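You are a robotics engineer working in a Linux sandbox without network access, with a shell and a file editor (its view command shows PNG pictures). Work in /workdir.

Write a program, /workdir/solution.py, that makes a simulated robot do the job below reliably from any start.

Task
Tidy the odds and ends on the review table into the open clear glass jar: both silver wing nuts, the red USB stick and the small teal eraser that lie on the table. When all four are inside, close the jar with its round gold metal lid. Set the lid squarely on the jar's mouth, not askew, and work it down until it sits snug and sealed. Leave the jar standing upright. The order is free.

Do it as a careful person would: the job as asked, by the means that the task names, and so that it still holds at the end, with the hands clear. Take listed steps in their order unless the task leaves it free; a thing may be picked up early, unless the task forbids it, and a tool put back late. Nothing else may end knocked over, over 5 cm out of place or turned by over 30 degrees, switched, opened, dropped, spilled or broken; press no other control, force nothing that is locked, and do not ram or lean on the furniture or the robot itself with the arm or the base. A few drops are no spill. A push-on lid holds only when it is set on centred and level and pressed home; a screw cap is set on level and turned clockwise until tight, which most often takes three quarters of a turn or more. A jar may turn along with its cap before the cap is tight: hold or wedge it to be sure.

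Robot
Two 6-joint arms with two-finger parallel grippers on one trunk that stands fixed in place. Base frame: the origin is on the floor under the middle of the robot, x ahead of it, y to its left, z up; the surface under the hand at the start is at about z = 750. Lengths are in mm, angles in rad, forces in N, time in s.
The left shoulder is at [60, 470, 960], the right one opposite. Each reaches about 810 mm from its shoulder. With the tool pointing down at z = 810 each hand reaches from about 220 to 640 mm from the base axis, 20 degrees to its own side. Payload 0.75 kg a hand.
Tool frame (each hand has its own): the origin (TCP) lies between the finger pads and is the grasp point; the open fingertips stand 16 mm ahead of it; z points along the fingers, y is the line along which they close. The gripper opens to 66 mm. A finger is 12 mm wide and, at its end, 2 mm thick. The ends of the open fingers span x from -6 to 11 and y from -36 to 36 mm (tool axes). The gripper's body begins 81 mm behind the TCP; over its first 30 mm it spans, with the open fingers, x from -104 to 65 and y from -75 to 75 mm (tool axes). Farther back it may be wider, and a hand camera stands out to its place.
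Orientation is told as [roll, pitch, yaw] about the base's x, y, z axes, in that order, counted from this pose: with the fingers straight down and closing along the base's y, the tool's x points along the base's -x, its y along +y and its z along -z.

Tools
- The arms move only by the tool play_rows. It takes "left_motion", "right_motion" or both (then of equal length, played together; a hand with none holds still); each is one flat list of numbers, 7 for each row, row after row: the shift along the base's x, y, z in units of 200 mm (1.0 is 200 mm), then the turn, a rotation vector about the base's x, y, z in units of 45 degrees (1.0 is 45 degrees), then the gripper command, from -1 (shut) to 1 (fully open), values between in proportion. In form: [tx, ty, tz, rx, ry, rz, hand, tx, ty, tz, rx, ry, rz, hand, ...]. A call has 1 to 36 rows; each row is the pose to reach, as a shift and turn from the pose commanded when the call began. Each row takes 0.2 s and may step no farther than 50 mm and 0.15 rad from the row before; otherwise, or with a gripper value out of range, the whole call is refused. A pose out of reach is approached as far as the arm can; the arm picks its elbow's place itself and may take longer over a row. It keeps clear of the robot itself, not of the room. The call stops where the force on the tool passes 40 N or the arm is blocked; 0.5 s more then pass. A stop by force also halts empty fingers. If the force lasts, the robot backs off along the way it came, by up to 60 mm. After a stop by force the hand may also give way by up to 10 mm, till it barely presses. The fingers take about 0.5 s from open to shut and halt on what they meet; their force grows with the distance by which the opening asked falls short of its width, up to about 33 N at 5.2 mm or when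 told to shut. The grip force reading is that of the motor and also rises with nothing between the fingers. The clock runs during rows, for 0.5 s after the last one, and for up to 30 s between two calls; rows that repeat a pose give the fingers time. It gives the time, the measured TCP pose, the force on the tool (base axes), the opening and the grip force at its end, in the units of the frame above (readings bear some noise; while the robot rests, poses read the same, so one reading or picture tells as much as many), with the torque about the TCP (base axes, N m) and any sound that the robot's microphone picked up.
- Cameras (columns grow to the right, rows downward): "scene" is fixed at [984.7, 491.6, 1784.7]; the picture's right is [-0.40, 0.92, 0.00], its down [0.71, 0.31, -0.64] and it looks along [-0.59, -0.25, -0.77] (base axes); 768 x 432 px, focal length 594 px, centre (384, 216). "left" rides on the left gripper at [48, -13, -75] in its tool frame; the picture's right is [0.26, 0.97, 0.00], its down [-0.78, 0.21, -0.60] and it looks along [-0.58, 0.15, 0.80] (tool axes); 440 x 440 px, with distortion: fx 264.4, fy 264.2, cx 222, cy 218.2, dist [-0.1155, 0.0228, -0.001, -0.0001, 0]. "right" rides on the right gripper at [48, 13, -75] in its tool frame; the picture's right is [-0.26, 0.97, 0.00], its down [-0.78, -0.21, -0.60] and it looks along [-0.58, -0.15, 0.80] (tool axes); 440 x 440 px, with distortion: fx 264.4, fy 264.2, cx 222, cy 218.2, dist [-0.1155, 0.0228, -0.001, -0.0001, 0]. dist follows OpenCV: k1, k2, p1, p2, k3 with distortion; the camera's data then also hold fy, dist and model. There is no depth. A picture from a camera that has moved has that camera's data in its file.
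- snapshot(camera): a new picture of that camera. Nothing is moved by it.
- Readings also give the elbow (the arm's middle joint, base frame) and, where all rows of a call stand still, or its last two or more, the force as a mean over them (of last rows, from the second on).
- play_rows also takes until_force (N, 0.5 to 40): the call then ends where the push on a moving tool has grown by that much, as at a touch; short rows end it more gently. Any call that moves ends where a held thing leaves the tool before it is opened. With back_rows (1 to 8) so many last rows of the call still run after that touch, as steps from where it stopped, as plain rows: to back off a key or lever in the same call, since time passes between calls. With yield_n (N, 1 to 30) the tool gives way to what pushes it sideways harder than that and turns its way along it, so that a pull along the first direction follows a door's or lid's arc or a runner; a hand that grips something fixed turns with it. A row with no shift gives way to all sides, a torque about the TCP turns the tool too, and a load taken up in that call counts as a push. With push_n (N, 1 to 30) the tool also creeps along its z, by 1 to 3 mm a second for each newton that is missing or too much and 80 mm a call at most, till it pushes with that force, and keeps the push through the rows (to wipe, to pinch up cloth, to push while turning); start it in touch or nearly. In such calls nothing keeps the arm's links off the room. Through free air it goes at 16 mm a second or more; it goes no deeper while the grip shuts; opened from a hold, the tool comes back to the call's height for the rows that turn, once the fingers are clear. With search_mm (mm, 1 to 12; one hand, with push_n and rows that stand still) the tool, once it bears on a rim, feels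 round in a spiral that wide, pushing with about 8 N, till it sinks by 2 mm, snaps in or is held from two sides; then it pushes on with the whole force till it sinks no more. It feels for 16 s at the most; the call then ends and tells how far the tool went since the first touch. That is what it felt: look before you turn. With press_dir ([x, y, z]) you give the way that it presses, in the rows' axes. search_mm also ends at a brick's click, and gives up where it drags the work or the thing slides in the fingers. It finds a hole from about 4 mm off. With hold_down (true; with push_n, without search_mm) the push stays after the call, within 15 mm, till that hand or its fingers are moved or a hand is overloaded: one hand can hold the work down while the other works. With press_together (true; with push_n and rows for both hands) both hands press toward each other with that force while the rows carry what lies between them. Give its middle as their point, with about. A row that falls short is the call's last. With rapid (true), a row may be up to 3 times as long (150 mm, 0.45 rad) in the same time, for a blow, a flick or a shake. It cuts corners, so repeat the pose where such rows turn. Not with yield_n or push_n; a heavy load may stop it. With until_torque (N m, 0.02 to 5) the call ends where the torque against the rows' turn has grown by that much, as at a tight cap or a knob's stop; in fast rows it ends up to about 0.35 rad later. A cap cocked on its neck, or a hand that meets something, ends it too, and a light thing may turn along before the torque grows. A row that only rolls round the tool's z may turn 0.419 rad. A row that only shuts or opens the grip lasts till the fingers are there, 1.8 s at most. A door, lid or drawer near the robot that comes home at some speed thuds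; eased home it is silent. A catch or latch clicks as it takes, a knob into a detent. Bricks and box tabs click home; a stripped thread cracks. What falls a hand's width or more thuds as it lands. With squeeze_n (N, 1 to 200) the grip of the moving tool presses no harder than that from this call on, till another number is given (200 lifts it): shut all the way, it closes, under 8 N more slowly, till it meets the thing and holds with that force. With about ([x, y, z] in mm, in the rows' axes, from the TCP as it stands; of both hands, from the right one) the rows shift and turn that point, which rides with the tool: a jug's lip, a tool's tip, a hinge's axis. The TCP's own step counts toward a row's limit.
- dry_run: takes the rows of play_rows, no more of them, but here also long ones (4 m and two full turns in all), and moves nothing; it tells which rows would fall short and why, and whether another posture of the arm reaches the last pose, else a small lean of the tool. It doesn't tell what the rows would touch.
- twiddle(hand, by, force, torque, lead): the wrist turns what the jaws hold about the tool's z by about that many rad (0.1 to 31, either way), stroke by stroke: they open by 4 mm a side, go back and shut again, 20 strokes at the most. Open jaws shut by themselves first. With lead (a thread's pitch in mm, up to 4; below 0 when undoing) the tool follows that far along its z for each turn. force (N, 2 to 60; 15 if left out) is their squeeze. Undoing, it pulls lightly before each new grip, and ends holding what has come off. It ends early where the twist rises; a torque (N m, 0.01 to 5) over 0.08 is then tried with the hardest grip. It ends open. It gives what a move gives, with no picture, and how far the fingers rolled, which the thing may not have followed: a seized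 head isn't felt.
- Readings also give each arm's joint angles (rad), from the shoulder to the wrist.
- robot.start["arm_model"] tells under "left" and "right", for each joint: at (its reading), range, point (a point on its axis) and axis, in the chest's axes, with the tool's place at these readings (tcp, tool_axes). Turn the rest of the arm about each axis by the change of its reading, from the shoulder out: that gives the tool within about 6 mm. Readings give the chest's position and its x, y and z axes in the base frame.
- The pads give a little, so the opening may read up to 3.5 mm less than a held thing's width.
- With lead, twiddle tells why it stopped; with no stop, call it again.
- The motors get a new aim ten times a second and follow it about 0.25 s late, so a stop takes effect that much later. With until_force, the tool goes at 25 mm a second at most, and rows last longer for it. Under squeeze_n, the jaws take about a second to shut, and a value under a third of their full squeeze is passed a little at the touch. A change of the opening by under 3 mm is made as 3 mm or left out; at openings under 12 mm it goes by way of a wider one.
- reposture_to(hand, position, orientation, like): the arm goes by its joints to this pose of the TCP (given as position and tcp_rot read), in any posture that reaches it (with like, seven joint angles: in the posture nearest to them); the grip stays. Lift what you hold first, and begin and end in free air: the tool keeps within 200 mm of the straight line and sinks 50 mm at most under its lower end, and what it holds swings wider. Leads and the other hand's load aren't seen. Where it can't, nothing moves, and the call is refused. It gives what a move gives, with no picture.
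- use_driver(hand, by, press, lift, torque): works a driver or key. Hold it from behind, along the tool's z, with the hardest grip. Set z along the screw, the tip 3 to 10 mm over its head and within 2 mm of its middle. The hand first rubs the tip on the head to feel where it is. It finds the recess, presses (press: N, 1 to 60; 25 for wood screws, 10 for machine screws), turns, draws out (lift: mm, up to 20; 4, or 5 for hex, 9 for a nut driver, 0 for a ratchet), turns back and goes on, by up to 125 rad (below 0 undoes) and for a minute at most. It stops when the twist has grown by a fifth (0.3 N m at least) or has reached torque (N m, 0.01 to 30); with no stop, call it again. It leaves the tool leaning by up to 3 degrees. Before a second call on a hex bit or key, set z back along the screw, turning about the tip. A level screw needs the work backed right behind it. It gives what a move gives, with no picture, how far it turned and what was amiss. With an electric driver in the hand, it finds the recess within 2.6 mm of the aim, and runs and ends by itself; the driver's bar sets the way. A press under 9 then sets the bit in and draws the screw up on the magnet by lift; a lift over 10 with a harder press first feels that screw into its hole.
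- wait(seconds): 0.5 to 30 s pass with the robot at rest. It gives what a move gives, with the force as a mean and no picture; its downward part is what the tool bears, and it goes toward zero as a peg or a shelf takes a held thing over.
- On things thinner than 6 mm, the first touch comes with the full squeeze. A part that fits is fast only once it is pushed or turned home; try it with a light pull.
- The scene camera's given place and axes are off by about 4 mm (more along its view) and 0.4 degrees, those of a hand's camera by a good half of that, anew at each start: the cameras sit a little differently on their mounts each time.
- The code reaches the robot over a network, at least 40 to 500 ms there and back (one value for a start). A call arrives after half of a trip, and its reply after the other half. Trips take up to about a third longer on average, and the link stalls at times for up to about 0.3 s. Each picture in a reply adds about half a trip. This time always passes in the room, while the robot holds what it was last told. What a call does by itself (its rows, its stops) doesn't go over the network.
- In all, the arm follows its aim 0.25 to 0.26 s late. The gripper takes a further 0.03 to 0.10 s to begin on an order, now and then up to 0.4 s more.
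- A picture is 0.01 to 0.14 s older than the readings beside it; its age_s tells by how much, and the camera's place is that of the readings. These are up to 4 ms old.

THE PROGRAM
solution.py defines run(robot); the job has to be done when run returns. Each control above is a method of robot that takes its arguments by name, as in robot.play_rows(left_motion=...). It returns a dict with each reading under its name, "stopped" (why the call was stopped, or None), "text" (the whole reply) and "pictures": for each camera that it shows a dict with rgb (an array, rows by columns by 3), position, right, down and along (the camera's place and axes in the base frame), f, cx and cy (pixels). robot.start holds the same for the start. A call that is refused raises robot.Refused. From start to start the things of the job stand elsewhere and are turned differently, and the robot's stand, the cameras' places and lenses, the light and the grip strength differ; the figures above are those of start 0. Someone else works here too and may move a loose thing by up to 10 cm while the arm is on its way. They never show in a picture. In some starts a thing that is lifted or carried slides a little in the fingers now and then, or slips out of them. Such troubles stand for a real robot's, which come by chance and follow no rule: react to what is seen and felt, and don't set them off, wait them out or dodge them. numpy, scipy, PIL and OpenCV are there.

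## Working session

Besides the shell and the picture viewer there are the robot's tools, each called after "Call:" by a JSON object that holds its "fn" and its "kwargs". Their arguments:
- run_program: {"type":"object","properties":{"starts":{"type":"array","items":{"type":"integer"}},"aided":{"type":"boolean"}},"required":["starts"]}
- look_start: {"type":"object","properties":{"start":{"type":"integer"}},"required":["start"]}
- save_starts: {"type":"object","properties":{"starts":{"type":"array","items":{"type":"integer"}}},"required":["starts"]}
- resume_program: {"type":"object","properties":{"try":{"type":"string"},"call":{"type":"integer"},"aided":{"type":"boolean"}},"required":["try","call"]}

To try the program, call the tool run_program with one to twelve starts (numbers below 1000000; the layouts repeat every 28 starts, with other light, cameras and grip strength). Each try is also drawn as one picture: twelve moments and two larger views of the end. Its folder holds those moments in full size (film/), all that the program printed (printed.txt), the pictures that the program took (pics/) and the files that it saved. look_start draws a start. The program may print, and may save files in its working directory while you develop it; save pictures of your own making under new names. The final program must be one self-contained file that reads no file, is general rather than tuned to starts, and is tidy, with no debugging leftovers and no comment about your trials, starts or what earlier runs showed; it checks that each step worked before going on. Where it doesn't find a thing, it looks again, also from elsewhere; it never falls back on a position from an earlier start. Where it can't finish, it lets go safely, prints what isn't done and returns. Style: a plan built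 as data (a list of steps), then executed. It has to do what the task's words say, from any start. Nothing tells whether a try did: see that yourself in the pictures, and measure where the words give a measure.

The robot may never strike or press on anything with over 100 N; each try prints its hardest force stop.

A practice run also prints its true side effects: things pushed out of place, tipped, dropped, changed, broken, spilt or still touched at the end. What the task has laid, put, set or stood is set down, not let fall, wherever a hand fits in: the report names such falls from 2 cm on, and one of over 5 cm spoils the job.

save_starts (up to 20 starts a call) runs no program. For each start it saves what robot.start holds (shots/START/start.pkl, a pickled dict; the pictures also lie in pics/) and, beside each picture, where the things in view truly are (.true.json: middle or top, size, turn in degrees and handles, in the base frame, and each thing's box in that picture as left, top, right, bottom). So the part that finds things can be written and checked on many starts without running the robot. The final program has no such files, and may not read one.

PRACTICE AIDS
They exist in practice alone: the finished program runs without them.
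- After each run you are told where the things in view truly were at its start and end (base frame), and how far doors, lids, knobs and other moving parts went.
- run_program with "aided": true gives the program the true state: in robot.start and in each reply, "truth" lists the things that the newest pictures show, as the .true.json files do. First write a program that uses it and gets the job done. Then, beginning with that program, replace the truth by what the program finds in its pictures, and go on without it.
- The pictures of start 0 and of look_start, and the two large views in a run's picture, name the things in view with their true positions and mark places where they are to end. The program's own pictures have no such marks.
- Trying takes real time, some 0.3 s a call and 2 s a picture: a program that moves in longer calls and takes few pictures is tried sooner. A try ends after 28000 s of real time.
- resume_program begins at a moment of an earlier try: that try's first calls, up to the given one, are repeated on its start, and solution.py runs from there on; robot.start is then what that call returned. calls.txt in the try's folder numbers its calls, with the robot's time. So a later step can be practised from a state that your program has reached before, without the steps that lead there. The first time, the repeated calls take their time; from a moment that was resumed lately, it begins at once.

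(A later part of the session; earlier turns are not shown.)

Call:
{"fn": "resume_program", "kwargs": {"try": "045_start331", "call": 174}}

```text
start 331: the program ran to its end; ended at 359 s after 0 calls; force stops 1, the hardest at 47 N; side effects: none; picture: runs/046_start331/film.png
truly, at the start (base frame, mm): wing nut middle [333.0, 88.0, 760.0], turned -53.0 degrees; glass storage jar middle [486.0, -105.0, 797.0], turned 59.0 degrees; wing nut middle [322.0, -1.0, 760.0], turned -65.0 degrees; usb stick middle [362.0, 217.0, 754.0], turned -144.0 degrees; eraser middle [415.0, -451.0, 756.0], turned -152.0 degrees; lid middle [470.0, -220.0, 825.0], turned -90.0 degrees; dial middle [470.0, -220.0, 798.0], turned to 0.0 degrees (shut 0.0, open 355.0); kitchen timer middle [470.0, -220.0, 767.0], turned -90.0 degrees; padlock middle [640.0, -200.0, 757.0], turned -70.0 degrees; index card middle [625.0, -330.0, 751.0], turned -87.0 degrees
truly, at the end (base frame, mm): wing nut middle [493.0, -116.0, 765.0], turned -46.0 degrees; glass storage jar middle [486.0, -105.0, 797.0], turned 60.0 degrees; wing nut middle [505.0, -81.0, 772.0], turned 141.0 degrees; usb stick middle [497.0, -95.0, 759.0], turned 135.0 degrees; eraser middle [474.0, -115.0, 766.0], turned -57.0 degrees; lid middle [489.0, -105.0, 847.0], turned -94.0 degrees; dial middle [470.0, -220.0, 798.0], turned to 0.0 degrees (shut 0.0, open 355.0); kitchen timer middle [470.0, -220.0, 767.0], turned -90.0 degrees; padlock middle [640.0, -200.0, 757.0], turned -70.0 degrees; digital calliper middle [624.0, -1.0, 754.0], turned -90.0 degrees; calliper slider middle [633.0, 56.0, 757.0], slid to 12.0 (shut 0.0, open 145.0); index card middle [625.0, -330.0, 751.0],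 turned -87.0 degrees; pocket torch middle [750.0, -10.0, 765.0], turned -72.0 degrees; tare button middle [644.0, 154.0, 768.0], slid to -0.0 (shut 0.0, open 2.0); wallet middle [775.0, -240.0, 759.0], turned -98.0 degrees; digital scale middle [700.0, 200.0, 760.0], turned -90.0 degrees
truly, parts that move: dial turns from 0 (shut) to 355 (open) degrees: 0 at the start, 0 to 0 on the way, 0 at the end; calliper slider slides from 0 (shut) to 145 (open) mm: 12 at the start, 12 to 12 on the way, 12 at the end; tare button slides from 0 (shut) to 2 (open) mm: -0 at the start, -0 to -0 on the way, -0 at the end; ink pad lid turns from 0 (shut) to 150 (open) degrees: -0 at the start, -0 to -0 on the way, -0 at the end; scale power button slides from 0 (shut) to 2 (open) mm: -0 at the start, -0 to -0 on the way, -0 at the end; small carton lid turns from 0 (shut) to 150 (open) degrees: -0 at the start, -0 to -0 on the way, -0 at the end
358.8 stopped in row 4 (right hand): the force on the tool passed its limit at 47 N (the readings are from after the stop); the commanded pose is now the measured one snap [490.4, -104.9, 875.3] [-8.3, -8.7, -2.5]
```

```bash
cd /workdir; cp dev/final_042.py solution.py; cmp solution.py runs/045_start334/solution.py && echo "final restored"; wc -l solution.py
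```

```text
final restored
1672 solution.py
```

View /tmp/m332.png

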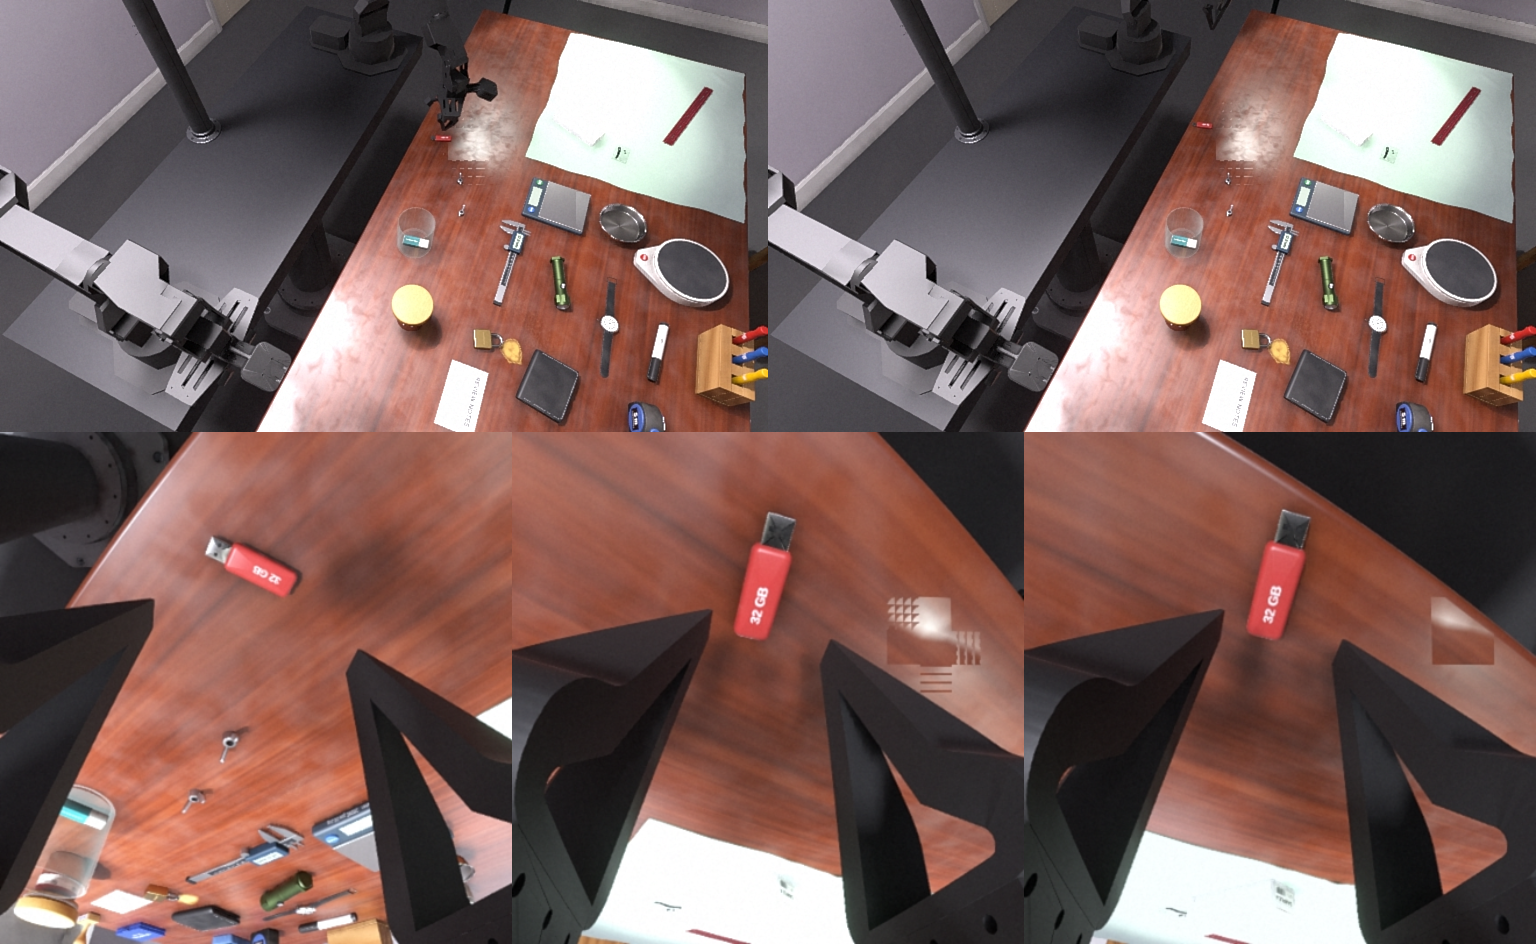

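```bash
cd /workdir; cat > solution.py <<'E'
def run(robot):
    s = robot.start
    print(s.get("time"), s.get("right_position"))
    for t in s.get("truth") or []:
        if any(w in str(t).lower()[:60] for w in ("lid", "jar")):
            print(t)
    r = robot.snapshot(camera="right")
    for t in r.get("truth") or []:
        if any(w in str(t).lower()[:60] for w in ("lid", "jar")):
            print(t)
E
```

```text
(no output)
```

Call:
{"fn": "resume_program", "kwargs": {"try": "045_start331", "call": 177, "aided": true}}

```text
start 331: the program ran to its end; ended at 363 s after 1 calls; force stops 1, the hardest at 47 N; side effects: none; picture: runs/047_start331/film.png
truly, at the start (base frame, mm): wing nut middle [333.0, 88.0, 760.0], turned -53.0 degrees; glass storage jar middle [486.0, -105.0, 797.0], turned 59.0 degrees; wing nut middle [322.0, -1.0, 760.0], turned -65.0 degrees; usb stick middle [362.0, 217.0, 754.0], turned -144.0 degrees; eraser middle [415.0, -451.0, 756.0], turned -152.0 degrees; lid middle [470.0, -220.0, 825.0], turned -90.0 degrees; dial middle [470.0, -220.0, 798.0], turned to 0.0 degrees (shut 0.0, open 355.0); kitchen timer middle [470.0, -220.0, 767.0], turned -90.0 degrees; padlock middle [640.0, -200.0, 757.0], turned -70.0 degrees; index card middle [625.0, -330.0, 751.0], turned -87.0 degrees
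truly, at the end (base frame, mm): wing nut middle [493.0, -116.0, 765.0], turned -46.0 degrees; glass storage jar middle [486.0, -105.0, 797.0], turned 60.0 degrees; wing nut middle [505.0, -81.0, 772.0], turned 141.0 degrees; usb stick middle [497.0, -95.0, 759.0], turned 135.0 degrees; eraser middle [474.0, -115.0, 766.0], turned -57.0 degrees; lid middle [489.0, -105.0, 847.0], turned -94.0 degrees; dial middle [470.0, -220.0, 798.0], turned to 0.0 degrees (shut 0.0, open 355.0); kitchen timer middle [470.0, -220.0, 767.0], turned -90.0 degrees; padlock middle [640.0, -200.0, 757.0], turned -70.0 degrees; digital calliper middle [624.0, -1.0, 754.0], turned -90.0 degrees; calliper slider middle [633.0, 56.0, 757.0], slid to 12.0 (shut 0.0, open 145.0); index card middle [625.0, -330.0, 751.0], turned -87.0 degrees; pocket torch middle [750.0, -10.0, 765.0], turned -72.0 degrees; tare button middle [644.0, 154.0, 768.0], slid to -0.0 (shut 0.0, open 2.0); wallet middle [775.0, -240.0, 759.0], turned -98.0 degrees; rubber stamp middle [630.0, -480.0, 785.0], turned -90.0 degrees
truly, parts that move: dial turns from 0 (shut) to 355 (open) degrees: 0 at the start, 0 to 0 on the way, 0 at the end; calliper slider slides from 0 (shut) to 145 (open) mm: 12 at the start, 12 to 12 on the way, 12 at the end; tare button slides from 0 (shut) to 2 (open) mm: -0 at the start, -0 to -0 on the way, -0 at the end
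362.9 [453.0, -127.9, 945.4]
{'name': 'glass storage jar', 'centre': [486.0, -105.0, 797.0], 'size': [85.0, 85.0, 94.0], 'yaw': 60.0, 'tilt': 0, 'foot_top_z': [750.0, 844.0]}
{'name': 'lid', 'centre': [489.0, -105.0, 847.0], 'size': [85.0, 85.0, 25.0], 'yaw': -94.0, 'tilt': 0, 'foot_top_z': [834.0, 859.0]}
{'name': 'calliper slider', 'centre': [633.0, 56.0, 757.0], 'handles': [[635.0, 48.0, 764.0]], 'moves': 'slides', 'axis': [0.0, -1.0, 0.0], 'now': 12.0, 'shut_open': [0.0, 145.0]}
{'name': 'glass storage jar', 'centre': [486.0, -105.0, 797.0], 'size': [85.0, 85.0, 94.0], 'yaw': 60.0, 'tilt': 0, 'foot_top_z': [750.0, 844.0]}
{'name': 'lid', 'centre': [489.0, -105.0, 847.0], 'size': [85.0, 85.0, 25.0], 'yaw': -94.0, 'tilt': 0, 'foot_top_z': [834.0, 859.0]}
{'name': 'calliper slider', 'centre': [633.0, 56.0, 757.0], 'handles': [[635.0, 48.0, 764.0]], 'moves': 'slides', 'axis': [0.0, -1.0, 0.0], 'now': 12.0, 'shut_open': [0.0, 145.0]}
```

```bash
cd /workdir; cp dev/final_042.py solution.py; cmp solution.py runs/045_start334/solution.py && echo "final restored"; wc -l solution.py
```

```text
final restored
1672 solution.py
```

```bash
cd /workdir; grep -n "def lid_on_jar" -A75 solution.py | head -110; grep -nE "PLUG|LID_RADIUS|JAR_RADIUS|MOUTH" solution.py | head -20
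```

```text
1540:    def lid_on_jar(self, arm):
1541-        """Look at the lid on the jar; gives its sighting and whether it lies squarely in the mouth."""
1542-        arm.opening = OPEN
1543-        self.bring(arm, facing(arm, self.mouth + 10 * UP, 100, least_lean=0.45, roll=next(self.rolls)))
1544-        view = self.look(arm.side)
1545-        for tilt, off_centre, rise, count in (0.13, 0, -7, 4), (0.45, 12, 0, 8), (0.75, 15, 2, 18):
1546-            sides = [heading(a) for a in np.linspace(0, 2 * np.pi, count, endpoint=False)]
1547-            guesses = [(self.mouth + rise * UP - off_centre * side, UP + tilt * side) for side in sides]
1548-            seen = self.see_lid(view, guesses if off_centre else [(self.mouth + rise * UP, UP)] + guesses)
1549-            if seen:
1550-                break
1551-        else:
1552-            self.clear_hands()
1553-            self.follow_jar(self.look("scene"))
1554-            raise Failure("the lid isn't on the jar")
1555-        square = seen.tilt() < 0.06 and seen.origin[2] < RIM - 5
1556-        if square:
1557-            self.jar.place = at_height(seen.on_level(RIM - 8.5), TABLE)
1558-        else:
1559-            view.hide(seen.origin + LID_POINTS @ seen.axes.T, 3)
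1560-            jar = JAR.locate(view, self.jar.place, radius=36)
1561-            self.jar.place = jar.on_level(TABLE) if jar else self.jar.place
1562-        return seen, square
1563-
1564-    def point_at(self, arm, spot):
1565-        """Bring the shut fingers over a spot; gives the pose that has their tips on it."""
1566-        posture = facing(arm, spot, 55, least_lean=0.1)
1567-        arm.opening = 0
1568-        self.bring(arm, posture)
1569-        axes = arm.pose(posture)[1]
1570-        return spot - axes @ TIP, axes
1571-
1572-    def square_lid(self):
1573-        """Where the lid's plug rides on the rim, work it toward the middle until it drops in."""
1574-        arm = self.arms_for(self.mouth)[0]
1575-        for _ in range(4):
1576-            seen, square = self.lid_on_jar(arm)
1577-            if square:
1578-                return
1579-            self.wipe_lid(arm, seen)
1580-        raise Failure("the lid stays askew")
1581-
1582-    def wipe_lid(self, arm, lid):
1583-        """Press the lid's high side down to the rim, and draw it toward the middle ever more firmly."""
1584-        side = unit(at_height(lid.origin - self.mouth - 20 * lid.axes[:, 2], 0))
1585-        p, axes = self.point_at(arm, lid.origin + lid.axes @ (36 * side + LID_HEIGHT * UP))
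1586-        arm.reach(p + 10 * UP, axes)
1587-        arm.line(p, axes, step=2)
1588-        middle = self.mouth + LID_HEIGHT * UP - axes @ TIP
1589-        for out, over in np.linspace((38, 1), (24.5, -3.5), 4):
1590-            arm.line(middle + out * side + over * UP, axes, step=1.2)
1591-        arm.line(arm.pose()[0] + 35 * UP, axes, step=8)
1592-
1593-    def press_lid(self):
1594-        """Press straight down on the lid's middle with the shut fingers, harder and harder until it snaps."""
1595-        arm = self.arms_for(self.mouth)[0]
1596-        p, axes = self.point_at(arm, self.mouth + (LID_HEIGHT - PLUG_HEIGHT) * UP)
1597-        arm.reach(p + 14 * UP, axes)
1598-        arm.line(p + 3 * UP, axes, step=3)
1599-        for force in (3, 3, 3, 3, 15):
1600-            if "snap" in self.sounds or apart(arm.pose()[0], p) > 7 or arm.push(-force * UP):
1601-                break
1602-        arm.lead = np.zeros(6)
1603-        arm.line(p + 40 * UP, axes)
1604-        if not self.lid_on_jar(arm)[1]:
1605-            self.square_lid()
1606-            raise Failure("the lid has gone askew")
1607-        if "snap" not in self.sounds:
1608-            raise Failure("the lid doesn't snap in")
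1609-
1610-    def put_back(self):
1611-        """Set what a hand still holds down where it was taken."""
1612-        arm = self.holder
1613-        if arm:
1614-            p, axes = arm.held.taken_at
1615-            self.bring(arm, arm.solve(p + 40 * UP, axes))
21:JAR_RADIUS, JAR_BORE, JAR_HEIGHT = 42.5, 39.4, 94.0
23:LID_RADIUS, LID_HEIGHT, PLUG_RADIUS, PLUG_HEIGHT = 42.5, 25.0, 37.0, 10.0
156:LID_POINTS = rings([(PLUG_RADIUS, 0), (LID_RADIUS, PLUG_HEIGHT), (LID_RADIUS, LID_HEIGHT)], 16)
378:        a = np.arctan2(eye[1], eye[0]) + np.linspace(-0.75, 0.75, 30) * np.arccos(JAR_RADIUS / norm(eye[:2]))
1180:                at_timer = outline is JAR and apart(seen.origin, self.timer.place) < JAR_RADIUS + TIMER_RADIUS
1198:        view.hide(self.jar.place + rings([(JAR_RADIUS, 0), (JAR_RADIUS, 45)]), 1)
1200:        view.hide(at_height(self.timer.place, TIMER_TOP) + rings([(LID_RADIUS, 0), (LID_RADIUS, LID_HEIGHT)]), 2)
1268:        self.timer = Post(at_height(lid.on_level(TIMER_TOP), TABLE), LID_RADIUS, TIMER_TOP + LID_HEIGHT)
1270:        self.jar = Post(jar.on_level(TABLE), JAR_RADIUS, RIM)
1327:            if apart(arm.pose()[0], self.mouth) < 2 * JAR_RADIUS:
1501:            if apart(arm.pose()[0], self.mouth) > 2 * JAR_RADIUS:
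1596:        p, axes = self.point_at(arm, self.mouth + (LID_HEIGHT - PLUG_HEIGHT) * UP)
```

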